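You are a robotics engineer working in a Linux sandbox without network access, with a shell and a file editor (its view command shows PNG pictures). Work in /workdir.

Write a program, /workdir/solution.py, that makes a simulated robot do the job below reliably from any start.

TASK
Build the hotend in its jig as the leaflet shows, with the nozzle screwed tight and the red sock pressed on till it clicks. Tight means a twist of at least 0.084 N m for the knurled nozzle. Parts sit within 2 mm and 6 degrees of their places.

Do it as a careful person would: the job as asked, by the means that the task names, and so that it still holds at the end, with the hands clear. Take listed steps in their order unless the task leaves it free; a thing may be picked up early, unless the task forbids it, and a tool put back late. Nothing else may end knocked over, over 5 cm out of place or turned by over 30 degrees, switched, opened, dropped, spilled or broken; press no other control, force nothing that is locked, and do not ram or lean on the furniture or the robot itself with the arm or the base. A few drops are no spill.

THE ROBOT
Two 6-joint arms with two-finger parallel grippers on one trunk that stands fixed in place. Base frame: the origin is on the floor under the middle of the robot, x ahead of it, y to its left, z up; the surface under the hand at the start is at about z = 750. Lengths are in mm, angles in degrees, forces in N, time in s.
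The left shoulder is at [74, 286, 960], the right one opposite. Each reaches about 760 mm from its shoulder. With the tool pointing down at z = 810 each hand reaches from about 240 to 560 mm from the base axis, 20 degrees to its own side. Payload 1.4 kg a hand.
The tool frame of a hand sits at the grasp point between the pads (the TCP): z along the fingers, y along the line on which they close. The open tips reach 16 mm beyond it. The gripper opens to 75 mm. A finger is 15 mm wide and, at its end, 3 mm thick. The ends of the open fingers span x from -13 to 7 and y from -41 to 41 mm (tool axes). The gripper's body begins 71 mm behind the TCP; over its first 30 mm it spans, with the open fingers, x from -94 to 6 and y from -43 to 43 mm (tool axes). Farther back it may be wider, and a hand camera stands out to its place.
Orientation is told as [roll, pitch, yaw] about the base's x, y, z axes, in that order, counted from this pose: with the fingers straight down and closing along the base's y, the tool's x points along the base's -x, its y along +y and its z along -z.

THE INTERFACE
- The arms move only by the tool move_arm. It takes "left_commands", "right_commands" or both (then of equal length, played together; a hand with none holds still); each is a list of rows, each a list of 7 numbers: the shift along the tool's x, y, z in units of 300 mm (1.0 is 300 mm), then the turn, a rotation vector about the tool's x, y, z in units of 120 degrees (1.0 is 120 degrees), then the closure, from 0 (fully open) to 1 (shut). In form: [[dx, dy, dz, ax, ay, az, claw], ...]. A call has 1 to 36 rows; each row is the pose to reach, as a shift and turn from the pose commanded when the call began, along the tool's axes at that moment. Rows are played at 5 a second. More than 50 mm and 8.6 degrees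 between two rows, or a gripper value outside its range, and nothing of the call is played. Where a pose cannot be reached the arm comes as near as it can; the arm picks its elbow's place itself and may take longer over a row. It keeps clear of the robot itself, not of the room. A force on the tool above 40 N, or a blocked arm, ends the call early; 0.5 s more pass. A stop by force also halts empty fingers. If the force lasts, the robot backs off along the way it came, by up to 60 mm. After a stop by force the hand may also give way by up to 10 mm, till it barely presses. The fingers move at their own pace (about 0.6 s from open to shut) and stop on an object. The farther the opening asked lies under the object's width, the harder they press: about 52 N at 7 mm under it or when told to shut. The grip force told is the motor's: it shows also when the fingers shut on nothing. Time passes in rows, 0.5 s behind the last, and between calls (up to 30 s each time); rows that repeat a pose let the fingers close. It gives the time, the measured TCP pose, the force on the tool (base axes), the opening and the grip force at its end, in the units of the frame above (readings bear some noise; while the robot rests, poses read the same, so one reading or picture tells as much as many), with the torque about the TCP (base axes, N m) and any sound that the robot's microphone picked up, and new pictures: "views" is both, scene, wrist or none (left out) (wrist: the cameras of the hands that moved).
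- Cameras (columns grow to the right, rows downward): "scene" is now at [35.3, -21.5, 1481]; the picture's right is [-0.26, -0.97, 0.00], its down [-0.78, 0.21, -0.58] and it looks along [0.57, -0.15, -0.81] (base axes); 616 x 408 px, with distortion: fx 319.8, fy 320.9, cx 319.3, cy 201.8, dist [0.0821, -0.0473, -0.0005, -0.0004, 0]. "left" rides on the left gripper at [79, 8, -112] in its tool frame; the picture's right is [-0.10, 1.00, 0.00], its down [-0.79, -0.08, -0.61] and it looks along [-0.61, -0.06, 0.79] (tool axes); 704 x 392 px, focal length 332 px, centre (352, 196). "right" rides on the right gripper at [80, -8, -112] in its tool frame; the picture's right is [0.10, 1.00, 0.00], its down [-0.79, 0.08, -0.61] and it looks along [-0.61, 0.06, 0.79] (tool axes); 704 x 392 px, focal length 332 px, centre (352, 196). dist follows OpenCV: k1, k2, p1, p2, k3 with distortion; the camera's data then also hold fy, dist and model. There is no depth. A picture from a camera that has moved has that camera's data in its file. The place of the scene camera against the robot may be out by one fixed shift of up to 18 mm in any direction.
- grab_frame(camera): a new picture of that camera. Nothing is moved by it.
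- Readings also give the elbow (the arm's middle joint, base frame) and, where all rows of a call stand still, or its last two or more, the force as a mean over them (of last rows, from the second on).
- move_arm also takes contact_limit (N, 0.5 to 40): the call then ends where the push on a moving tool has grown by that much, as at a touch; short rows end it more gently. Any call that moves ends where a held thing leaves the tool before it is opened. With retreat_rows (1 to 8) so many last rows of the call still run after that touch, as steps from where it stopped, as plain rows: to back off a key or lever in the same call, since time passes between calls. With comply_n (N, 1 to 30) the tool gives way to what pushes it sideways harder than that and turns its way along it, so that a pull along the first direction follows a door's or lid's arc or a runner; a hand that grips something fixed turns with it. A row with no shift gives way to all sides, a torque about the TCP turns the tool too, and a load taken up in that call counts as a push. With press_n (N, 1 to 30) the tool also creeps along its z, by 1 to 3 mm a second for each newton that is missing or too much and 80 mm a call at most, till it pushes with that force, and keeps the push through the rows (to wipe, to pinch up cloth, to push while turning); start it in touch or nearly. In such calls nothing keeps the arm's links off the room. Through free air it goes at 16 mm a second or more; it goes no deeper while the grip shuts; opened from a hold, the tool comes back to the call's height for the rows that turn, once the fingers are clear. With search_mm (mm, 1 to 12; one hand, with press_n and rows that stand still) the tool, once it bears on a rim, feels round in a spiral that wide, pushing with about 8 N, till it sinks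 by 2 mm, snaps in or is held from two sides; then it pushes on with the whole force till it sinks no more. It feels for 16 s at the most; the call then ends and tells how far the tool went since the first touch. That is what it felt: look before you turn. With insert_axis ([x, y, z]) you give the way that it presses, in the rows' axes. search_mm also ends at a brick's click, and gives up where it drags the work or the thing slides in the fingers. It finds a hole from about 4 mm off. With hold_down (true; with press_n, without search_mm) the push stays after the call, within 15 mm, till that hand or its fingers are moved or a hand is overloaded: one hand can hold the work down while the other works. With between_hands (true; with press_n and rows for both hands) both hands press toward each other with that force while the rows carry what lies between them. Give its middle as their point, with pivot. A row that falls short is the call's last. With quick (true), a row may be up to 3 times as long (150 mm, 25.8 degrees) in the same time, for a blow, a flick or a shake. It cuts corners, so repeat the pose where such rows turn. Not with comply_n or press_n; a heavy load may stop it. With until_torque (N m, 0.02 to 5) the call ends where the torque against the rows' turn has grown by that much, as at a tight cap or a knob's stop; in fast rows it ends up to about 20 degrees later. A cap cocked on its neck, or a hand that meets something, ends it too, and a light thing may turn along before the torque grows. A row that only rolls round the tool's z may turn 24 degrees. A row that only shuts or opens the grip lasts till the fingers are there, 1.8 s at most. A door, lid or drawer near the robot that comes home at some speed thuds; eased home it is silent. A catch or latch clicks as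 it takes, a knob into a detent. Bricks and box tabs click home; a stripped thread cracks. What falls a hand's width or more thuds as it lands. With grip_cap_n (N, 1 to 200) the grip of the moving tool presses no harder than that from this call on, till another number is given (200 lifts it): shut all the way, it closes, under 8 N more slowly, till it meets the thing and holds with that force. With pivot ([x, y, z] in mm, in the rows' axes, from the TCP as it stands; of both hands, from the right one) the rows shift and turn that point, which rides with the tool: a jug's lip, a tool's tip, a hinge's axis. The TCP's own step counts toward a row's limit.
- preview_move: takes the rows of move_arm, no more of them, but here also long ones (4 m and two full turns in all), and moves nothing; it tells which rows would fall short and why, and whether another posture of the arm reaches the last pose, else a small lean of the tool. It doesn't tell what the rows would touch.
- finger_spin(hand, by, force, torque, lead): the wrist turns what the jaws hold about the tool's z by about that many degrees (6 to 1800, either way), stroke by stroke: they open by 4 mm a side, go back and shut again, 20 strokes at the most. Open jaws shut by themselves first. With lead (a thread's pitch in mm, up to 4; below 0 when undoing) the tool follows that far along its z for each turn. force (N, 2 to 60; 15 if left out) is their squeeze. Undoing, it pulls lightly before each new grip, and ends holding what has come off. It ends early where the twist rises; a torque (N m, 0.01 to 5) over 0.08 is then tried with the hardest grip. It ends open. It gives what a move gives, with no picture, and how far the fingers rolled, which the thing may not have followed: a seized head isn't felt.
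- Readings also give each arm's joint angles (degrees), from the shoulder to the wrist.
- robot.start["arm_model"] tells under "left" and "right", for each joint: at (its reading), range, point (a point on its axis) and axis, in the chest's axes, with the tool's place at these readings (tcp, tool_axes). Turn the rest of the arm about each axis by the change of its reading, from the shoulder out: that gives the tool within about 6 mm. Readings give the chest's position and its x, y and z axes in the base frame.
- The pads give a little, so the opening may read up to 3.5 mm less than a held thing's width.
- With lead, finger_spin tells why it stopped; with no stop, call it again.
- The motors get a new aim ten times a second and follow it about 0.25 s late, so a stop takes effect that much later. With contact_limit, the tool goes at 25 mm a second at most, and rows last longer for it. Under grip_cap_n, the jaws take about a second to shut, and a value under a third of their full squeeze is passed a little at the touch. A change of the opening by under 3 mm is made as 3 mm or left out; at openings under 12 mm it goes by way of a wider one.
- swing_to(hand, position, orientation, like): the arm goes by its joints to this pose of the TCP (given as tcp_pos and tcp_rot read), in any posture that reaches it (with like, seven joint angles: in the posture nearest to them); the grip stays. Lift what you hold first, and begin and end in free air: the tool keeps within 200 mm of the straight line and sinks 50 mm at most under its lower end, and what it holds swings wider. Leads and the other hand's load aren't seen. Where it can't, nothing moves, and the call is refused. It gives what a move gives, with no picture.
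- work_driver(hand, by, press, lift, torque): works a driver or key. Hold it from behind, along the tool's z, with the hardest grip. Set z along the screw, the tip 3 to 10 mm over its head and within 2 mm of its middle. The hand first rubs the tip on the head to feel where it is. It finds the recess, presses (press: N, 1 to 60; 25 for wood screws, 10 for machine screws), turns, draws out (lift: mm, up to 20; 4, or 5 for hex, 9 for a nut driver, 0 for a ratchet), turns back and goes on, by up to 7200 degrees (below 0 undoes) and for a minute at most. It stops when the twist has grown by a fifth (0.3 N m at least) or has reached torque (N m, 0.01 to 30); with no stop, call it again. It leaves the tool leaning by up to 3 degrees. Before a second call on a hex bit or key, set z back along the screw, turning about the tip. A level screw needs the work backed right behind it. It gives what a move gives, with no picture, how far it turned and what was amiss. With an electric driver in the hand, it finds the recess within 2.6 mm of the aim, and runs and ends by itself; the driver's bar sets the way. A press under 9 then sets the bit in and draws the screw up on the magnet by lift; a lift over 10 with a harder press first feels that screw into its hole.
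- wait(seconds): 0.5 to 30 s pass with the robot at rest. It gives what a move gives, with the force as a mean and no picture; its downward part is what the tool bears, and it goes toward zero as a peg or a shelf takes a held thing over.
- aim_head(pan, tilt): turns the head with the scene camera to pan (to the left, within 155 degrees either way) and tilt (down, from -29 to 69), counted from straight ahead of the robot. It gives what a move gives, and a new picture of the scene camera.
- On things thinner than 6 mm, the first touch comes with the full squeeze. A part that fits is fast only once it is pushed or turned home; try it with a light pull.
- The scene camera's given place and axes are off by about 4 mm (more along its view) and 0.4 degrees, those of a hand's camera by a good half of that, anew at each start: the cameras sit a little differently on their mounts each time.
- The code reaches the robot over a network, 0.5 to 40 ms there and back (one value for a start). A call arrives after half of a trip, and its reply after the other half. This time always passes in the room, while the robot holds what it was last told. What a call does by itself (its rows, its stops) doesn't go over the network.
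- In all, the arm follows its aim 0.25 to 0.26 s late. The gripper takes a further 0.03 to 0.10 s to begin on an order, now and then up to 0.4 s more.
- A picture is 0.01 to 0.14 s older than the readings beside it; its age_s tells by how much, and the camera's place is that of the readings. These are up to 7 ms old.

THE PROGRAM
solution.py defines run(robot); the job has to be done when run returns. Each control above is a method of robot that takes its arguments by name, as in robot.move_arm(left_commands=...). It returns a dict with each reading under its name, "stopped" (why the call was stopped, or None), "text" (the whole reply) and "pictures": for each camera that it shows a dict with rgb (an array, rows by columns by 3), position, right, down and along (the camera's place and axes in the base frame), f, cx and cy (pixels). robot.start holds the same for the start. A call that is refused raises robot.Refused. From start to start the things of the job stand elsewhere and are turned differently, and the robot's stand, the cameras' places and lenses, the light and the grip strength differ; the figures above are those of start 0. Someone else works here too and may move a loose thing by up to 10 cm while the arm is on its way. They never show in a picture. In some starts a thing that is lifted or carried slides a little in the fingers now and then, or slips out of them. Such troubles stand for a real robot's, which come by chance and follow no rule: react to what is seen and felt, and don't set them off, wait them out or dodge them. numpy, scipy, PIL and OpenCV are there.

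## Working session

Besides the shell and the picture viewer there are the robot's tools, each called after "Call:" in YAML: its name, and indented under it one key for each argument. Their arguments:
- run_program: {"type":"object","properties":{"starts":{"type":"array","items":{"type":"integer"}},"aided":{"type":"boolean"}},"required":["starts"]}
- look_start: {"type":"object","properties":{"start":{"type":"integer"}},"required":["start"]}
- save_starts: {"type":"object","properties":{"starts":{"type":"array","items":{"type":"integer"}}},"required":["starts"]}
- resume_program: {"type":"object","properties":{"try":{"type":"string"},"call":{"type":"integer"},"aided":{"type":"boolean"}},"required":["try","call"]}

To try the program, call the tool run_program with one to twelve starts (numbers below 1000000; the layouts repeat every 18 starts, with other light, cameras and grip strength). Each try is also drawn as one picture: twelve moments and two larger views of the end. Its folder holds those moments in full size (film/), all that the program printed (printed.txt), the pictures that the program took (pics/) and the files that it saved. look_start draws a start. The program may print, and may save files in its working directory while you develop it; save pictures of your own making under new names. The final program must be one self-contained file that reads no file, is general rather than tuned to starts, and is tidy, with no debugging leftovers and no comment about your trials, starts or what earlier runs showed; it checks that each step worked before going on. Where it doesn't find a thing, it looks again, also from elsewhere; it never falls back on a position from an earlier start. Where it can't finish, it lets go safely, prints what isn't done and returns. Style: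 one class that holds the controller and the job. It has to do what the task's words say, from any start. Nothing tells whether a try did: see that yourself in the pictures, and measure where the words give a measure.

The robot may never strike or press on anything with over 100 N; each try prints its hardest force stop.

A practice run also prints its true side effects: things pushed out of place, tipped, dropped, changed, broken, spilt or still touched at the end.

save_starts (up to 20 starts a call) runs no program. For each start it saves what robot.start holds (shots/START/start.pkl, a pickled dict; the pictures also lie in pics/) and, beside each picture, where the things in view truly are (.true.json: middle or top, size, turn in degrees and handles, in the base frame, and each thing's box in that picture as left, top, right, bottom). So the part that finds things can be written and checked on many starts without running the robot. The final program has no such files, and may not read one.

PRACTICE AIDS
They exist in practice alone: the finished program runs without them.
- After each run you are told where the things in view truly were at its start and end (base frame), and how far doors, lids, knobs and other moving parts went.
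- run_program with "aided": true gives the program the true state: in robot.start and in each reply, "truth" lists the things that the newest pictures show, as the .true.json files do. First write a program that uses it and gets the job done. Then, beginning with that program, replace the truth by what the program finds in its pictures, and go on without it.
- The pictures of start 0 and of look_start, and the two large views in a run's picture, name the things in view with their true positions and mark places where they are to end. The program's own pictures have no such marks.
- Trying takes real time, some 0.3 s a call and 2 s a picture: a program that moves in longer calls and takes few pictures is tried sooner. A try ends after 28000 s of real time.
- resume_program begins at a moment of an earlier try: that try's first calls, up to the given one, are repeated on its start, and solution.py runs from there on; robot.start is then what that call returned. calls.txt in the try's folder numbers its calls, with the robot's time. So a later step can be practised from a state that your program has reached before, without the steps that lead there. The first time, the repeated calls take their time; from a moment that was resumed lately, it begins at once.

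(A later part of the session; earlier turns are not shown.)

```bash
cd /workdir && cat src/a_geo.py src/b_shapes.py src/c_arm.py devjob.py
```

```text
import cv2
import numpy as np
from scipy.spatial.transform import Rotation

X, Y, Z = np.eye(3)


def turn(axis, degrees):
    return Rotation.from_rotvec(np.asarray(axis, float) * np.radians(degrees)).as_matrix()


def rotvec(rotation):
    return Rotation.from_matrix(rotation).as_rotvec()


def frame(position=(0, 0, 0), rotation=np.eye(3)):
    pose = np.eye(4)
    pose[:3, :3], pose[:3, 3] = rotation, position
    return pose


def inverse(pose):
    return frame(-pose[:3, :3].T @ pose[:3, 3], pose[:3, :3].T)


def apply(pose, points):
    return np.asarray(points) @ pose[:3, :3].T + pose[:3, 3]


def shifted(pose, shift):
    return frame(pose[:3, 3] + shift, pose[:3, :3])


def nudged(pose, step):
    """The pose shifted by step[:3] and turned about its own origin by step[3:] (radians), in outer axes."""
    return frame(pose[:3, 3] + step[:3], Rotation.from_rotvec(step[3:]).as_matrix() @ pose[:3, :3])


def offset(pose, other):
    """The step that nudges `other` into `pose`."""
    return np.r_[pose[:3, 3] - other[:3, 3], rotvec(pose[:3, :3] @ other[:3, :3].T)]


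def unit(vectors):
    vectors = np.asarray(vectors, float)
    return vectors / np.maximum(np.linalg.norm(vectors, axis=-1, keepdims=True), 1e-9)


def circle(radius, z, y=0.0, count=24):
    angles = (np.arange(count) + 0.5) * 2 * np.pi / count
    radius = radius * 1.005
    return np.c_[radius * np.cos(angles), y + radius * np.sin(angles), np.full(count, z)]


def oblong(length, width, z, y=0.0, corner=0.0):
    if not corner:
        return np.array([[a * length / 2, y + b * width / 2, z] for a, b in ((1, 1), (-1, 1), (-1, -1), (1, -1))])
    angles = np.radians([0, 30, 60, 90])
    centres = oblong(length - 2 * corner, width - 2 * corner, z, y)
    return np.array([centre + corner * np.array([np.cos(a + k * np.pi / 2), np.sin(a + k * np.pi / 2), 0])
                     for k, centre in enumerate(centres) for a in angles])


def capped(*loops):
    """The loops of a solid: those given, with both ends closed."""
    return [np.broadcast_to(loops[0].mean(0), loops[0].shape), *loops, np.broadcast_to(loops[-1].mean(0), loops[0].shape)]


def slab(length, width, low, high, y=0.0, corner=0.0):
    return capped(oblong(length, width, low, y, corner), oblong(length, width, high, y, corner))


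def lathe(*profile, y=0.0, count=24):
    return [circle(radius, z, y, count) for radius, z in profile]


class Shape:
    """A body made of skins, each a (material, loops) pair with quadrangles between its successive loops."""

    def __init__(self, *skins):
        self.skins, triangles, materials, edges, normals = skins, [], [], [], []
        for material, loops in skins:
            here = np.array(loops, float)
            ahead = np.roll(here, -1, 1)
            a, b, c, d = here[:-1], ahead[:-1], ahead[1:], here[1:]
            normal = unit(np.cross(c - a, d - b))
            both = np.concatenate([np.stack([a, b, c], 2), np.stack([a, c, d], 2)]).reshape(-1, 3, 3)
            both = both[np.linalg.norm(np.cross(both[:, 1] - both[:, 0], both[:, 2] - both[:, 0]), axis=1) > 1e-6]
            triangles.append(both)
            materials += [material] * len(both)
            before = np.concatenate([-normal[:1], normal])
            after = np.concatenate([normal, -normal[-1:]])
            edges += [np.stack([here, ahead], 2), np.stack([a, d], 2)]
            normals += [np.stack([before, after], 2), np.stack([np.roll(normal, 1, 1), normal], 2)]
        self.triangles, self.materials = np.concatenate(triangles), np.array(materials)
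        edges, normals = (np.concatenate([part.reshape(-1, 2, 3) for part in parts]) for parts in (edges, normals))
        bend = (normals[:, 0] * normals[:, 1]).sum(1)
        real = (np.linalg.norm(edges[:, 1] - edges[:, 0], axis=1) > 1e-6) & (bend < 0.9999)
        self.edges, self.normals, self.sharp = edges[real], normals[real], bend[real] < 0.8
        self.corners = np.unique(self.triangles.reshape(-1, 3).round(2), axis=0)

    def skins_at(self, pose):
        return [(material, [apply(pose, loop) for loop in loops]) for material, loops in self.skins]


def cast(triangles, rays):
    """Depth and index of the first triangle (camera frame) met by each ray (x, y, 1)."""
    a, b, c = triangles.transpose(1, 0, 2)
    sides = np.stack([np.cross(b, c), np.cross(c, a), np.cross(a, b)])
    volume = (a * sides[0]).sum(1)
    sides = (sides / np.where(np.abs(volume) < 1e-9, 1e-9, volume)[:, None]).transpose(0, 2, 1)
    u, v, w = np.float32(rays) @ np.float32(sides)
    nearness = (u + v + w) * (np.minimum(np.minimum(u, v), w) >= 0)
    index = nearness.argmax(1)
    return 1 / np.maximum(nearness[np.arange(len(rays)), index], 1e-6), index
from a_geo import *

METAL, GREY, BLACK, TEAL, WHITE, COPPER, BRASS, RED, BLUE, PLAIN = range(10)


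def moved(loops, x, y=0.0):
    return [loop + [x, y, 0] for loop in loops]


def on_edge(loops):
    return [loop[:, [0, 2, 1]] for loop in loops]


def tube(outer, inner, low, high):
    return lathe((outer, low), (outer, high), (inner, high), (inner, low))


def cut_wall(height, gap, front, back, half=18.5, radius=12.5, centre=16.7):
    """A wall of the shroud, with its round opening that is cut through to the top."""
    start = np.arcsin(gap / 2 / radius)
    inner = [(radius * np.sin(a), centre + radius * np.cos(a)) for a in np.linspace(start, 2 * np.pi - start, 17)]
    inner = [(gap / 2, height), *inner, (-gap / 2, height)]
    outer = [(half, height)] * 4 + [(half, 0)] * 5 + [(0, 0)] + [(-half, 0)] * 5 + [(-half, height)] * 4
    return capped(*[np.array([[x, front, z], [u, front, w], [u, back, w], [x, back, z]])
                    for (x, z), (u, w) in zip(inner, outer)])


def fingers(width):
    cuts = ((16, 5.6, -7.2, 2.6, 0.1), (-10.7, 5.65, -29.8, 7.37, 0.83), (-42, 6.1, -58.7, 20, 3), (-62, 6.1, -90, 27, 3))
    return Shape(*[(PLAIN, capped(*[np.array([[edge, side * width / 2, z], [back, side * (width / 2 + inner), z],
                                              [back, side * (width / 2 + inner + 2), z],
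                                              [edge, side * (width / 2 + outer), z]])
                                    for z, edge, back, outer, inner in cuts])) for side in (1, -1)],
                 (PLAIN, moved(slab(100, 104, -80, -62), -44)))


# Each shape stands on z = 0, the way up that it has in the hotend, with the fan's side toward -y.
SHAPES = {
    'jig': Shape(
        (GREY, slab(90, 70, 1.3, 15.5)), (GREY, slab(30, 5, 30, 45, 27.3)), (PLAIN, slab(58, 8.7, 15, 15.6, -27.3)),
        (GREY, [oblong(length, width, z, 7.8, corner) for length, width, z, corner in (
            (50.2, 44.2, 15.5, 2.5), (50.2, 44.2, 30.7, 2.5), (36.8, 31.5, 30.7, 0.3), (36.8, 31.5, 28, 0.3), (1, 1, 28, 0.3))]),
        (BLACK, lathe((8, 28.05), (0, 28.05), y=7.8))),
    'tray': Shape(
        (BLUE, [oblong(319.4 - 2 * inset, 95.6 - 2 * inset, z, 0, 7 - inset) for inset, z in (
            (0, 0.8), (0, 8.4), (0.3, 9.1), (0.9, 9.6), (1.6, 9.6), (2.2, 9.1), (2.5, 8.4), (2.5, 4))] + [oblong(1, 1, 4, 0, 0.3)]),
        (PLAIN, moved(tube(11, 8.1, 4, 16.2), 125)), (PLAIN, moved(tube(9.1, 6.5, 4, 8.2), -80, 18)),
        (PLAIN, moved(tube(6.2, 3.5, 4, 26), -108, -18)),
        (PLAIN, moved([oblong(36.6, 16.2, 4), oblong(36.6, 16.2, 10.3), oblong(31.7, 11.4, 10.3), oblong(31.7, 11.4, 4)], 5))),
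    'cooler': Shape(
        (METAL, lathe((0, 0), (6.5, 0), (6.5, 12.6))), (METAL, slab(36, 30, 12.6, 15, 0, 1.75)),
        *[(METAL, slab(28, 22, 42.5 - 3.62 * k, 44.6 - 3.62 * k, 0, 1.75)) for k in range(8)], (PLAIN, slab(22, 16, 15, 43.6)),
        (METAL, lathe((5.7, 44.6), (5.7, 47.6), (2.8, 47.6))), (PLAIN, lathe((2.8, 47.6), (2.8, 44.7), (0, 44.7)))),
    'shroud': Shape(
        (TEAL, cut_wall(26.8, 14.5, 17.9, 21)), (TEAL, cut_wall(26.8, 14.5, -7.6, -4.3)), (TEAL, cut_wall(22.8, 21.7, -21, -17.8)),
        *[(TEAL, moved(slab(4.2, 22.2, 0, 26.8, 6.8), 16.4 * side)) for side in (1, -1)],
        *[(TEAL, moved(slab(3.2, 10.2, 0, 22.8, -12.7), 16.9 * side)) for side in (1, -1)], (TEAL, slab(30.6, 10.2, 0, 2.8, -12.7))),
    'fan': Shape((BLACK, on_edge(slab(30, 30, -5, 5, 15, 3))), (METAL, on_edge(lathe((5.8, -5.1), (0, -5.1), y=15)))),
    'ring': Shape((WHITE, lathe((5.9, 0), (9, 0), (9, 9.9), (5.9, 9.9))), (PLAIN, lathe((5.9, 9.9), (5.9, 0)))),
    'core': Shape((COPPER, lathe((3.6, 0), (5.5, 0), (5.5, 4), (10, 4), (10, 15.7), (3.6, 15.7))), (PLAIN, lathe((3.6, 15.7), (3.6, 0)))),
    'nozzle': Shape((METAL, lathe((0, 0), (2.6, 0), (2.6, 30.1))),
                    (BRASS, lathe((2.6, 30.1), (6.45, 30.1), (6.45, 38.5), (2.9, 38.5), (2.9, 40.6), (0.5, 44), (0, 44)))),
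    'sock': Shape((RED, lathe((10.2, 0), (13, 0), (13, 21.8), (4, 21.8))), (PLAIN, lathe((4, 21.8), (4, 19), (10.2, 19), (10.2, 0)))),
}
from a_geo import *

DOWN = np.diag([-1.0, 1.0, -1.0])
SIDES = {'left': -1, 'right': 1}
JOINT_RANGE = np.radians([[-148, -88, 23, -88, 2, -118], [173, 118, 175, 88, 178, 118]])
SHOULDER_OUT, UPPER_ARM, FOREARM, WRIST_DROP = 20.0, 264.0, np.array([245.0, 0.0, 60.0]), 74.0
TCP_FROM_WRIST = np.array([44.0, 0.0, 166.0])
LINK_WEIGHTS = np.array([12.8, 9.8, 4.4, 3.9, 7.8])
# How far a joint stays behind its command when it moves up and down, and the slack behind its sensor.
LAG_UP, LAG_DOWN = np.radians([[0.27, 0.6, 0.5, 0.3, 0.33, 0.4], [0.27, 0.9, 0.52, 0.42, 0.35, 0.38]])
STIFFNESS = np.array([80, 80, 80, 10, 10, 10])
FLEX = np.array([0, 0, 0, 0.08, 0.08, 0])
SLACK = np.radians([0.12, 0, 0, 0, 0.03, 0.06])


def spins(axis, angles):
    """Rotation matrices about one axis, for angles of any shape (radians)."""
    cross = np.cross(np.eye(3), axis)
    angles = np.asarray(angles)[..., None, None]
    return np.eye(3) + np.sin(angles) * cross + (1 - np.cos(angles)) * (cross @ cross)


def links(hand, joints):
    """The tool's pose, and a point on and the direction of each joint's axis, against the arm's stand."""
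    side = SIDES[hand]
    heading = spins(Z, side * joints[0])
    upper, fore, wrist = heading @ spins(Y, np.cumsum(joints[1:4]) - np.radians([0, 90, 180]))
    tool = wrist @ spins(X, -side * (joints[4] - np.pi / 2)) @ spins(Z, -side * joints[5]) @ DOWN
    points = np.cumsum([0 * X, heading @ X * SHOULDER_OUT, upper @ Z * UPPER_ARM, fore @ FOREARM,
                        -wrist @ Z * WRIST_DROP, 0 * X], 0)
    axes = np.array([side * Z, *[heading @ Y] * 3, -side * wrist @ X, side * tool @ Z])
    return frame(points[5] + tool @ TCP_FROM_WRIST, tool), points, axes


def solve(hand, poses):
    """Joint angles for tool poses against the arm's stand; the elbow comes out straight for those too far off."""
    wrist = poses[..., :3, 3] - poses[..., :3, :3] @ TCP_FROM_WRIST
    heading = np.arctan2(wrist[..., 1], wrist[..., 0])
    rest = spins(Z, -heading) @ poses[..., :3, :3] @ DOWN
    lean = np.arctan2(rest[..., 0, 2], rest[..., 2, 2])
    roll = -np.arcsin(np.clip(rest[..., 1, 2], -1, 1))
    twist = np.arctan2(rest[..., 1, 0], rest[..., 1, 1])
    out = np.hypot(wrist[..., 0], wrist[..., 1]) - SHOULDER_OUT + WRIST_DROP * np.sin(lean)
    up = wrist[..., 2] + WRIST_DROP * np.cos(lean)
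    length = np.linalg.norm(FOREARM)
    bend = np.arccos(np.clip((out ** 2 + up ** 2 - UPPER_ARM ** 2 - length ** 2) / (2 * UPPER_ARM * length), -1, 1))
    shoulder = np.arctan2(out, up) - np.arctan2(length * np.sin(bend), UPPER_ARM + length * np.cos(bend))
    elbow = bend + np.arctan2(FOREARM[2], FOREARM[0])
    side = SIDES[hand]
    return np.stack([side * heading, shoulder, elbow, lean + np.pi - shoulder - elbow, np.pi / 2 - side * roll,
                     -side * twist], -1)


def leeway(joints):
    """Degrees left to the nearest end of a joint's range."""
    return np.degrees(np.minimum(joints - JOINT_RANGE[0], JOINT_RANGE[1] - joints).min(-1))


def gravity_load(hand, joints):
    """The torque (N m) with which the arm's weight loads each joint."""
    tool, points, axes = links(hand, joints)
    centres = np.r_[(points[1:4] + points[2:5]) / 2, points[5:], [apply(tool, [-44, 0, -100])]]
    levers = np.einsum('jmk,jk->jm', np.cross(centres - points[:, None], -Z), axes) / 1000
    return np.triu(levers, -1) @ LINK_WEIGHTS


def drift(hand, joints, point):
    """Which way a point (against the stand) slides over the bench for each millimetre that it is pushed up."""
    _, points, axes = links(hand, joints)
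    way = give(hand, joints, point, Z) @ np.cross(axes, point - points)
    return way / way[2] - Z


def give(hand, joints, point, force):
    """How far the joints' aims must lie beyond their places for a point (against the stand) to push with a force."""
    _, points, axes = links(hand, joints)
    return np.cross(axes, point - points) @ force / 1000 / STIFFNESS
"dev subclass: logging, truth"
import sys; sys.path.insert(0,'/workdir/src')
from g_job import *
import g_job,pickle,copy,time,traceback
np.set_printoptions(precision=1,suppress=True,linewidth=200)
NAMES={'hotend jig':'jig','hotend tray':'tray','finned cooler':'cooler','fan shroud':'shroud','small fan':'fan','insulator ring':'ring','heater core':'core','knurled nozzle':'nozzle','silicone sock':'sock'}
def d6(v): return np.r_[v[:3],np.degrees(v[3:])]
class Spy:
    def __init__(s,robot,job):
        s.r,s.job,s.n=robot,job,0; s.start=robot.start; s.Refused=robot.Refused
    def __getattr__(s,name):
        def call(**kw):
            s.n+=1; r=getattr(s.r,name)(**kw); s.job.called(name,kw,r); return r
        return call
class Stop(BaseException): pass
class Dev(Assembler):
    until=None
    def __init__(s,robot):
        s.out=open('log.txt','w'); s.looks_log=[]; s.truth={}; s.t0=time.time(); s.pending=None; s.setbacks=0
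        s.take(robot.start); Assembler.__init__(s,Spy(robot,s)); g_job.print=s.printed
    def printed(s,text): s.say('PRINT',text)
    def say(s,*a): print(*a,file=s.out,flush=True)
    def take(s,r):
        for t in r.get('truth',[]):
            if t['name'] in NAMES: s.truth[NAMES[t['name']]]=t
    def called(s,name,kw,r):
        s.take(r); s.lastr=r
        hand=kw.get('hand') or ('left' if 'left_commands' in kw else 'right' if 'right_commands' in kw else None)
        if hand and 'time' in r: s.pending=(name,hand,{k:v for k,v in kw.items() if k not in('hand','views','position','orientation','like') and 'commands' not in k})
    def note(s,r):
        Assembler.note(s,r)
        if s.pending:
            name,h,kw=s.pending; s.pending=None; T=s.belief.pose(h)
            extra=[l for l in r['text'].split('\n') if l.strip() and not l.startswith(('time','left_','right_','chest','head pan')) and 'joints allow' not in l]
            s.say(f"#{s.robot.n} t={r['time']:.0f} {name[:5]} {h[0]} {T[:3,3]} ypr={Rotation.from_matrix(T[:3,:3]@DOWN).as_euler('ZYX',degrees=True).round()} F={np.round(r.get(h+'_mean force',r[h+'_force'])).astype(int)} tz={r[h+'_torque'][2]} w={r[h+'_width']} g={r[h+'_finger_force']:.0f}",kw or '',r['stopped'] or '',*extra)
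    def look(s):
        v=Assembler.look(s); hand=s.hand; v.n=s.robot.n; p={k:x for k,x in s.lastr['pictures'][hand].items() if k!='rgb'}
        s.looks_log.append(dict(n=v.n,hand=hand,pic=p,white=s.white[hand],width=s.width(hand),belief=copy.deepcopy(s.belief),trust=dict(s.trust),truth=dict(s.truth),seen=[NAMES.get(t['name']) for t in s.lastr.get('truth',[])],fits=[]))
        return v
    def vs(s,name):
        t=s.truth.get(name); T=s.belief.pose(name)
        if not t: return f'at {s.centre(name)}'
        c=apply(T,Z*SHAPES[name].corners[:,2].max()/2)
        return f"vs truth {c-t['centre']} yaw {np.degrees(np.arctan2(T[1,0],T[0,0])):.0f}/{t['yaw']:.0f} tilt {np.degrees(np.arccos(min(1,T[2,2]))):.0f}/{t['tilt']}"
    def track(s,view,name):
        before=s.belief.pose(name); sc=Assembler.track(s,view,name); T=s.belief.pose(name)
        if sc is not None:
            s.looks_log[-1]['fits'].append((name,sc,s.belief.relative(name,view.camera)[0]))
            s.say(f'   #{view.n} {name} {sc:.2f} moved {d6(offset(T,before))}',s.vs(name))
        return sc
    def seek(s,view,name,places=None):
        t=time.process_time(); was=s.trust[name]; r=Assembler.seek(s,view,name,places)
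        if r: s.say(f'   #{view.n} SEEK {name} {s.trust[name]:.2f} beat {was:.2f} {time.process_time()-t:.0f}s',s.vs(name)); s.looks_log[-1]['fits'].append((name,s.trust[name],s.belief.relative(name,view.camera)[0]))
        else: s.say(f'   #{view.n} noseek {name} {time.process_time()-t:.0f}s')
        return r
    def face_label(s,view):
        seen=s.belief.relative('fan',view.camera)[0]; s.say(f'   #{view.n} HUB {hub_contrast(view,seen):.2f} side {unit(inverse(seen)[:3,3])[1]:.2f}'); return Assembler.face_label(s,view)
    def plan(s,name):
        t=time.process_time(); r=Assembler.plan(s,name); e=lambda T:Rotation.from_matrix(T[:3,:3]@DOWN).as_euler('ZYX',degrees=True).round()
        s.say('PLAN',name,r[0],np.array(s.total),f'w{r[1].width}+{r[1].gap}',e(r[2]),e(r[3]),'' if r[4] is None else f'STAGE {r[4][:3,3]}',f'{time.process_time()-t:.0f}s'); return r
    def stroke(s):
        r=Assembler.stroke(s); s.say('STROKE',r[0],r[1],r[2][0],r[2][-1]); return r
    def follow(s,hand,poses,*a,**k):
        Assembler.follow(s,hand,poses,*a,**k); n=s.held()
        if n and sys._getframe(1).f_code.co_name=='insert': s.err(n)
    def confirm(s,name,proud):
        try: Assembler.confirm(s,name,proud)
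        finally:
            t,j=s.truth.get(name),s.truth.get('jig')
            if t and j: s.say('SEATED',name,s.belief.parents[name],'est',(inverse(s.seat_of(name))@s.belief.pose(name))[:3,3],'true',turn(Z,-j['yaw'])@(np.array(t['centre'])-[*j['centre'][:2],0]),t['foot_top_z'][0],'tilt',t['tilt'],'yaw',(t['yaw']-j['yaw']+180)%360-180)
    def advance(s):
        step=s.held() or s.undone()[0]; s.checkpoint(str(s.robot.n)); s.say('STEP',step,'held' if s.held() else '',f'#{s.robot.n}')
        if s.until and s.until(s): raise Stop
        Assembler.advance(s)
    def attempt(s,*a):
        ok=Assembler.attempt(s,*a); s.setbacks+=not ok
        if s.setbacks>s.max_setbacks: raise Stop
        return ok
    max_setbacks=6
    def save(s):
        pickle.dump(s.looks_log,open('looks.pkl','wb')); print('calls',s.robot.n,'real %.0f cpu %.0f'%(time.time()-s.t0,time.process_time()),'setbacks',s.setbacks,'left',s.undone())
    def guard(s,f):
        try: f()
        except Stop: pass
        except Exception: s.say(traceback.format_exc()); print(traceback.format_exc()[-400:])
        s.save()
    def err(s,name):
        seat=s.seat_of(name); T=inverse(seat)@s.belief.pose(name); R=seat[:3,:3]; st=360/PARTS[name].ways; e=np.r_[R@T[:3,3],np.degrees(R@T[:3,2])[:2],(np.degrees(np.arctan2(T[1,0],T[0,0]))+st/2)%st-st/2]; s.say('      ERR',name,e); return e
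    def checkpoint(s,tag,**kw):
        pickle.dump(({k:v for k,v in s.__dict__.items() if k not in('robot','out','looks_log','lastr','until')},s.robot.n,kw),open(f'cp_{tag}.pkl','wb'))
    @classmethod
    def restore(c,robot,path):
        s=c.__new__(c); d,n,s.kw=pickle.load(open(path,'rb')); s.__dict__.update(d); s.robot=Spy(robot,s); s.robot.n=n; s.out=open('log.txt','w'); s.looks_log=[]; s.t0=time.time(); s.take(robot.start); s.setbacks=0; g_job.print=s.printed; return s
    def carry_on(s):
        while s.undone():
            if not s.attempt(s.advance): s.attempt(s.back_off)
        for h in SIDES: s.park(h)
```

```bash
cd /workdir && cat src/d_sight.py src/e_search.py
```

```text
from b_shapes import *
from numpy.lib.stride_tricks import sliding_window_view

PAD = 48
# Per material: mean and spread of log(R/G), log(B/G) and log brightness, against the bench top.
COLOURS = {
    METAL: ((-0.05, 0.19, -0.1), (0.08, 0.1, 0.7)), GREY: ((-0.06, 0.2, -0.55), (0.07, 0.08, 0.5)),
    BLACK: ((-0.05, 0.2, -1.5), (0.15, 0.22, 0.45)), TEAL: ((-1.1, 0.17, -0.7), (0.42, 0.15, 0.8)),
    WHITE: ((-0.05, 0.25, 0.4), (0.08, 0.1, 0.45)), COPPER: ((0.6, -0.3, -0.7), (0.22, 0.25, 0.9)),
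    BRASS: ((0.3, -0.75, -0.8), (0.17, 0.33, 1.0)), RED: ((1.3, 0.22, -0.5), (0.4, 0.18, 0.7)),
    BLUE: ((-0.42, 0.85, -0.4), (0.2, 0.25, 0.6)),
}


class View:
    """A picture of a hand camera, prepared for matching shapes to it. Poses here are in the camera's frame."""

    def __init__(self, picture, white):
        self.rgb = picture['rgb'].astype(np.float32)
        self.focal, self.centre = picture['f'], np.array([picture['cx'], picture['cy']]) - 0.5
        self.size = np.array(self.rgb.shape[1::-1])
        self.tones = np.sqrt(self.rgb * np.float32(110 / white) + 25) * 20
        smooth = cv2.GaussianBlur(self.tones, (0, 0), 0.7)
        across, down = cv2.Sobel(smooth, -1, 1, 0) / 8, cv2.Sobel(smooth, -1, 0, 1) / 8
        xx, xy, yy = (np.einsum('ijk,ijk->ij', a, b) for a, b in ((across, across), (across, down), (down, down)))
        maps = [(xx - yy) / (xx + yy + 50), 2 * xy / (xx + yy + 50)]
        logs = np.log((cv2.GaussianBlur(self.rgb, (0, 0), 0.7) / white).astype(np.float32) + 0.08)
        self.colour = logs @ np.float32([[1, 0, 1 / 3], [-1, -1, 1 / 3], [0, 1, 1 / 3]])
        for material in range(PLAIN):
            mean, spread = np.float32(COLOURS[material])
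            distance = np.square((self.colour - mean) / spread) @ np.ones(3, np.float32)
            maps.append(1 / (1 + np.square(distance / 5)))
        self.maps = np.pad(np.array(maps), ((0, 0), (PAD, PAD), (PAD, PAD)))

    def project(self, points):
        return points[..., :2] / np.maximum(points[..., 2:], 1) * self.focal + self.centre

    def rays(self, pixels):
        return np.c_[(pixels - self.centre) / self.focal, np.ones(len(pixels))]

    def outline(self, shape, pose, others, count=320):
        """Points on the shape's visible edges, the edges' directions, the materials on either side, and the
        share of the edges that is neither hidden by other shapes nor outside the picture."""
        edges, normals = apply(pose, shape.edges), shape.normals @ pose[:3, :3].T
        facing = (normals * edges[:, :1]).sum(2)
        drawn = np.flatnonzero((shape.sharp | (facing.prod(1) < 0)) & (edges[..., 2].min(1) > 20))
        ends = self.project(edges[drawn])
        lengths = np.linalg.norm(ends[:, 1] - ends[:, 0], axis=1)
        spacing = max(1.5, lengths.sum() / (2 * count))
        places = np.arange(spacing / 2, lengths.sum(), spacing)
        k = np.searchsorted(np.cumsum(lengths), places)
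        along = shape.edges[drawn[k], 1] - shape.edges[drawn[k], 0]
        points = shape.edges[drawn[k], 1] - along * ((np.cumsum(lengths)[k] - places) / lengths[k])[:, None]
        seen = apply(pose, points)
        pixels, across = self.project(seen), unit(ends[k, 1] - ends[k, 0])[:, ::-1] * [1, -1]
        triangles = apply(pose, shape.triangles)
        depth, hit = (a.reshape(2, -1) for a in cast(triangles, self.rays(np.r_[pixels + across * 0.05, pixels - across * 0.05])))
        planes = unit(np.cross(triangles[:, 1] - triangles[:, 0], triangles[:, 2] - triangles[:, 0]))[hit]
        sides = np.where(depth < 1e5, shape.materials[hit], -1)
        good = (depth.min(0) > seen[:, 2] - 0.3) & ((np.abs(depth[0] - depth[1]) > 0.8) | (sides[0] != sides[1])
                                                    | (np.abs((planes[0] * planes[1]).sum(1)) < 0.85))
        total = max(good.sum(), 1)
        good &= ((pixels > 3) & (pixels < self.size - 4)).all(1)
        for other, where in others:
            corners = self.project(apply(where, other.corners))
            near = np.flatnonzero(good & ((pixels > corners.min(0)) & (pixels < corners.max(0))).all(1))
            if len(near):
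                good[near] = cast(apply(where, other.triangles), self.rays(pixels[near]))[0] > seen[near, 2] - 1
        return points[good], unit(along[good]), sides.T[good], good.sum() / total

    def trace(self, outline, pose):
        """Where an outline's points lie in the camera frame and in the picture, and the edges' normals there."""
        seen = apply(pose, outline[0])
        pixels = self.project(seen)
        return seen, pixels, unit(self.project(seen + outline[1] @ pose[:3, :3].T * 0.1) - pixels)[:, ::-1] * [1, -1]

    def template(self, outline, pose):
        """Map index, pixel and weight of all that should be seen of an outline: edges and colours beside them."""
        _, pixels, across = self.trace(outline, pose)
        sides, count = outline[2], len(pixels)
        own = np.where(sides < 0, sides[:, ::-1], sides)
        weight = np.where(own == PLAIN, 0, np.where(sides < 0, -0.5, 0.5))
        return (np.r_[np.zeros(count, int), np.ones(count, int), 2 + own.T.ravel() % PLAIN],
                np.r_[pixels, pixels, pixels + 1.8 * across, pixels - 1.8 * across],
                np.r_[across[:, 0] ** 2 - across[:, 1] ** 2, 2 * across.prod(1), weight.T.ravel()] / count)

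    def slide(self, outline, pose, reach):
        """The best match when the pose is slid across the picture by up to `reach` pixels."""
        index, pixels, weight = self.template(outline, pose)
        reach = int(np.clip(reach, 1, PAD))
        corner = np.clip(np.round(pixels).astype(int) + PAD - reach, 0, self.size + 2 * (PAD - reach) - 1)
        windows = sliding_window_view(self.maps, (2 * reach + 1,) * 2, (1, 2))[index, corner[:, 1], corner[:, 0]]
        scores = np.tensordot(weight.astype(np.float32), windows, 1)
        shift = np.array(np.unravel_index(scores.argmax(), scores.shape))[::-1] - reach
        middle = pixels.mean(0)
        before, after = unit(self.rays(np.array([middle, middle + shift])))
        return scores.max(), Rotation.from_rotvec(np.cross(before, after)).as_matrix()

    def sample(self, index, pixels):
        """The values of maps at pixels."""
        cells = np.clip(np.round(pixels).astype(int) + PAD, 0, self.size + 2 * PAD - 1)
        return self.maps[index, cells[..., 1], cells[..., 0]]

    def plainness(self, outline, pose):
        """How plainly an outline shows: by edges on it rather than beside it, by the contrast and the colour along
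        its silhouette, and by its size."""
        _, pixels, across = self.trace(outline, pose)
        before, on, after = (np.mean(self.sample(0, at) * (across[:, 0] ** 2 - across[:, 1] ** 2) + self.sample(1, at) * 2 * across.prod(1))
                             for at in (pixels - 3 * across, pixels, pixels + 3 * across))
        rim = outline[2].min(1) < 0
        own, inward = outline[2][rim].max(1), across[rim] * np.where(outline[2][rim, 1:] < 0, 1, -1)
        if not (own != PLAIN).any():
            return 0.0
        inside, outside = (cv2.remap(self.colour, np.float32([pixels[rim] + inward * step]), None, cv2.INTER_LINEAR)[0]
                           for step in (2, -2.5))
        contrast = np.square(inside - outside) @ [1, 1, 0.25]
        colour = self.sample(2 + own % PLAIN, pixels[rim] + 1.8 * inward)[own != PLAIN].mean()
        area = cv2.contourArea(cv2.convexHull(np.float32(pixels))) + 1
        return on - (before + after) / 4 + np.mean(contrast / (contrast + 0.15 ** 2)) + 0.4 * colour + 0.15 * np.log(area / 1800)

    def edges_near(self, outline, pose, steps):
        """How an outline's points move across their edges as the pose is nudged, and for each of some steps along their
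        normals: the exact place of an edge of the picture, how clear it is (0 to 1), and the odds that it is the one.
        On a silhouette, an edge at which the shape's colour ends is the likelier."""
        seen, pixels, across = self.trace(outline, pose)
        lines = pixels[:, None] + np.pad(steps, 2, 'reflect', reflect_type='odd')[:, None] * across[:, None]
        profile = sum(cv2.remap(self.tones, np.float32(lines + aside * across[:, None, ::-1] * [1, -1]), None,
                                cv2.INTER_CUBIC, borderMode=cv2.BORDER_REPLICATE) for aside in (-1, 0, 1)) / 3
        slope = np.linalg.norm(profile[:, 2:] - profile[:, :-2], axis=2)
        before, here, after = slope[:, :-2], slope[:, 1:-1], slope[:, 2:]
        places = steps + 0.5 * np.clip((after - before) / np.maximum(2 * (2 * here - before - after), 1e-6), -0.5, 0.5)
        clear = (here >= before) * (here > after) * here ** 2 / (here ** 2 + 10 ** 2)
        sides, own = outline[2], outline[2].max(1)
        colour = np.pad(self.sample(2 + own[:, None] % PLAIN, lines), ((0, 0), (1, 1)), 'edge')
        inward = ((sides[:, 1] < 0) * 1.0 - (sides[:, 0] < 0)) * (own != PLAIN)
        ending = np.maximum((colour[:, 6:] - colour[:, :-6]) * inward[:, None], 0)
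        lever = np.c_[across, -(across * seen[:, :2] / seen[:, 2:]).sum(1)] * self.focal / seen[:, 2:]
        return np.c_[lever, np.cross(seen - pose[:3, 3], lever)], places, clear, clear * (1 + 4 * ending)


def refine(sights, pose, expected, certainty, spreads, tries=1):
    """Draw a pose onto the edges in one or more (view, outline) pairs, ever more sharply, from many nudges at once.
    Gives the best pose, the edges' evidence as normal equations for a further nudge, and how well they are met."""
    reach = round(3 * spreads[0] + 2)
    steps = np.arange(-reach, reach + 0.1, 0.5)
    jacobian, places, clear, odds = map(np.concatenate, zip(*[view.edges_near(outline, pose, steps) for view, outline in sights]))
    products = np.einsum('mi,mj->mij', jacobian, jacobian).reshape(-1, 36)
    scatter = np.linalg.inv(products.mean(0).reshape(6, 6) / spreads[0] ** 2 * 2 + certainty)
    nudges = np.random.default_rng(0).normal(size=(tries, 6)) @ np.linalg.cholesky(scatter).T
    nudges[0], home = 0, offset(expected, pose)

    def blurred(values, spread):
        return values @ np.exp(-0.5 * ((steps[:, None] - steps) / spread) ** 2)

    def cells():
        return np.arange(len(jacobian)), np.clip(np.round((nudges @ jacobian.T + reach) * 2).astype(int), 0, 4 * reach)

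    for spread in spreads:
        near = blurred(odds, spread) + 1e-9
        aims, weights = blurred(odds * places, spread) / near, near / (near + 0.5) * 0.5 / spread ** 2
        for _ in range(3):
            at = cells()
            evidence, pull = (weights[at] @ products).reshape(-1, 6, 6), (weights * aims)[at] @ jacobian
            nudges = np.linalg.solve(evidence + certainty, (pull + certainty @ home)[..., None])[..., 0]
    met = np.minimum(blurred(clear, 0.66), 1)[cells()].mean(1)
    k = np.argmax(met - 0.003 * np.einsum('ki,ij,kj->k', nudges - home, certainty, nudges - home))
    return nudged(pose, nudges[k]), evidence[k], pull[k] - evidence[k] @ nudges[k], met[k]
from e_belief import *

BENCH = 750.0
AREA = np.stack(np.meshgrid(np.arange(200, 680, 2.5), np.arange(-520, 440, 2.5), [BENCH]), -1)[:, :, 0]
# material: what marks a thing out, at `centre`, over about `radius`. least: the score that it has in poor light.
# par: the score that other things can reach. rests, props: the turns about x and y in which it can lie on a flat top,
# and on a rim or in a holder.
Looks = namedtuple('Looks', 'material centre radius least par rests props')
LOOKS = {
    'tray': Looks(BLUE, (0, 0, 5), 45, 2.0, 2.45, [(0, 0)], []),
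    'jig': Looks(GREY, (0, 0, 18), 38, 1.85, 2.1, [(0, 0)], []),
    'shroud': Looks(TEAL, (0, 0, 13), 19, 1.9, 2.15, [(0, 0), (90, 0), (-90, 0), (180, 0), (0, 90), (0, -90)], []),
    'sock': Looks(RED, (0, 0, 11), 13, 1.9, 2.4, [(0, 0), (0, 90), (0, 180)], []),
    'core': Looks(COPPER, (0, 0, 9), 9, 1.75, 2.2, [(0, 0), (0, 90), (0, 180)], [(0, 25)]),
    'cooler': Looks(METAL, (0, 0, 28), 17, 1.9, 2.1, [(0, 0), (97.5, 0), (0, 97.5)], []),
    'fan': Looks(BLACK, (0, 0, 15), 13, 1.9, 2.45, [(0, 0), (90, 0), (-90, 0)], []),
    'ring': Looks(WHITE, (0, 0, 5), 9, 1.55, 2.4, [(0, 0), (0, 90)], []),
    'nozzle': Looks(BRASS, (0, 0, 35), 6, 1.7, 2.25, [(0, 82.5)], [(0, 0), (0, 98)]),
}
# The trays' and jigs' tops on which a part may lie: half length, half width and height.
FLOORS = {'tray': (158, 46, 4), 'jig': (45, 35, 15.5)}
ROUND = ('ring', 'core', 'nozzle', 'sock')
NOZZLE_HOLDER = (-108, -18)
# Levels of trust in a thing's place: how far its best fit scored above par.
LOST, LIKELY, SURE, CERTAIN = -1.0, -0.25, 0.0, 0.2


def upright(position, yaw=0.0):
    return frame(position, turn(Z, yaw))


def resting(name, rest, step):
    """The poses, `step` degrees apart, in which a thing lies that way with its centre over the origin."""
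    rotation = turn(X, rest[0]) @ turn(Y, rest[1])
    low = 0 if name in FLOORS else (SHAPES[name].corners @ rotation[2]).min()
    pose = frame(-np.r_[rotation[:2] @ LOOKS[name].centre, low], rotation)
    yaws = np.arange(-180, 0, step) if name == 'tray' else np.arange(0, 360, step)
    return [upright(0 * Z, yaw) @ pose for yaw in (yaws[:1] if name in ROUND and rest[1] % 180 == 0 else yaws)]


def rest_spread(name, pose, across, yaw):
    """The covariance of a thing that is taken to rest at a pose."""
    rise, tilt = (0.2, 0.1) if name in FLOORS else (2.5, 7) if name == 'nozzle' else (1.5, 4)
    return about(pose[:3, :3] @ LOOKS[name].centre, spread(across, across, rise, tilt, tilt, yaw))


def reach_of_sight(name):
    return 500 if name in FLOORS else 310


def patches(view, name, others, odds):
    """The places of the bench at which a thing's colour stands out most, weighed by their odds, the best first."""
    looks, maps = LOOKS[name], view.maps[:, PAD:-PAD, PAD:-PAD]
    colour = np.sqrt(maps[2 + looks.material]) * (np.hypot(maps[0], maps[1]) if looks.material == METAL else 1)
    for shape, pose in others:
        for triangle in view.project(apply(pose, shape.triangles)):
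            cv2.fillConvexPoly(colour, np.int32(triangle), 0)
    places = AREA + Z * looks.centre[2] * (0.3 if name == 'nozzle' else 1)
    seen = apply(view.room, places)
    flat = cv2.remap(colour, np.float32(view.project(seen)), None, cv2.INTER_LINEAR)
    inner, outer = (cv2.GaussianBlur(flat, (0, 0), share * looks.radius / 2.5) for share in (0.55, 1.6))
    strength = (inner - 0.8 * outer) * odds * (np.linalg.norm(seen, axis=2) < reach_of_sight(name))
    found = []
    while strength.max() > max([0.04] + [0.3 * peak for peak, _ in found]) and len(found) < 5:
        found.append((strength.max(), places.reshape(-1, 3)[strength.argmax()]))
        strength[np.linalg.norm(places - found[-1][1], axis=2) < 1.3 * looks.radius + 4] = 0
    return [place for _, place in found]


def search(view, name, shape, place, others, floor):
    """Fits of a thing lying in any of its ways about a place, each with the resting pose that it began from.
    `floor` tells the height of a place."""
    looks, eye, guesses = LOOKS[name], inverse(view.room)[:3, 3], []

    def lying(pose, through):
        spot = eye + (through - eye) * (floor(through) + apply(pose, looks.centre)[2] - eye[2]) / (through - eye)[2]
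        return shifted(pose, [*spot[:2], floor(spot)])

    reach = (0.5 * looks.radius + 5) * view.focal / apply(view.room, place)[2] * (2.5 if name == 'tray' else 1)
    for rest in looks.rests + looks.props:
        tried = []
        for pose in resting(name, rest, 5 if name == 'tray' else 15):
            expected = view.room @ lying(pose, place)
            outline = view.outline(shape, expected, others, 100)
            if outline[3] > 0.4 and len(outline[0]) > 20:
                score, shift = view.slide(outline, expected, reach)
                tried.append((score, lying(pose, apply(inverse(view.room), shift @ apply(expected, looks.centre)))))
        guesses += sorted(tried, key=lambda guess: -guess[0])[:3]
    guesses.sort(key=lambda guess: -guess[0])
    axes = block_diag(*[view.room[:3, :3]] * 2)
    for score, pose in guesses[:6]:
        if score > max(0.3, 0.7 * guesses[0][0]):
            expected = view.room @ pose
            covariance = axes @ rest_spread(name, pose, 2, 6) @ axes.T + about((view.room - expected)[:3, 3], view.doubt)
            fit = match(view, shape, expected, covariance, others, 12)
            if fit.share > 0.4:
                yield fit, pose


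def hub_contrast(view, seen):
    """How much paler than its frame the fan's hub is on the side that faces the camera."""
    face = 5 * np.sign(inverse(seen)[1, 3])
    rings = np.array(on_edge([circle(radius, face, 15) for radius in (2, 3.5, 11, 14)]))
    brightness = cv2.remap(view.colour[..., 2], np.float32(view.project(apply(seen, rings))), None, cv2.INTER_LINEAR)
    return np.median(brightness[:2]) - np.median(brightness[2:])
```

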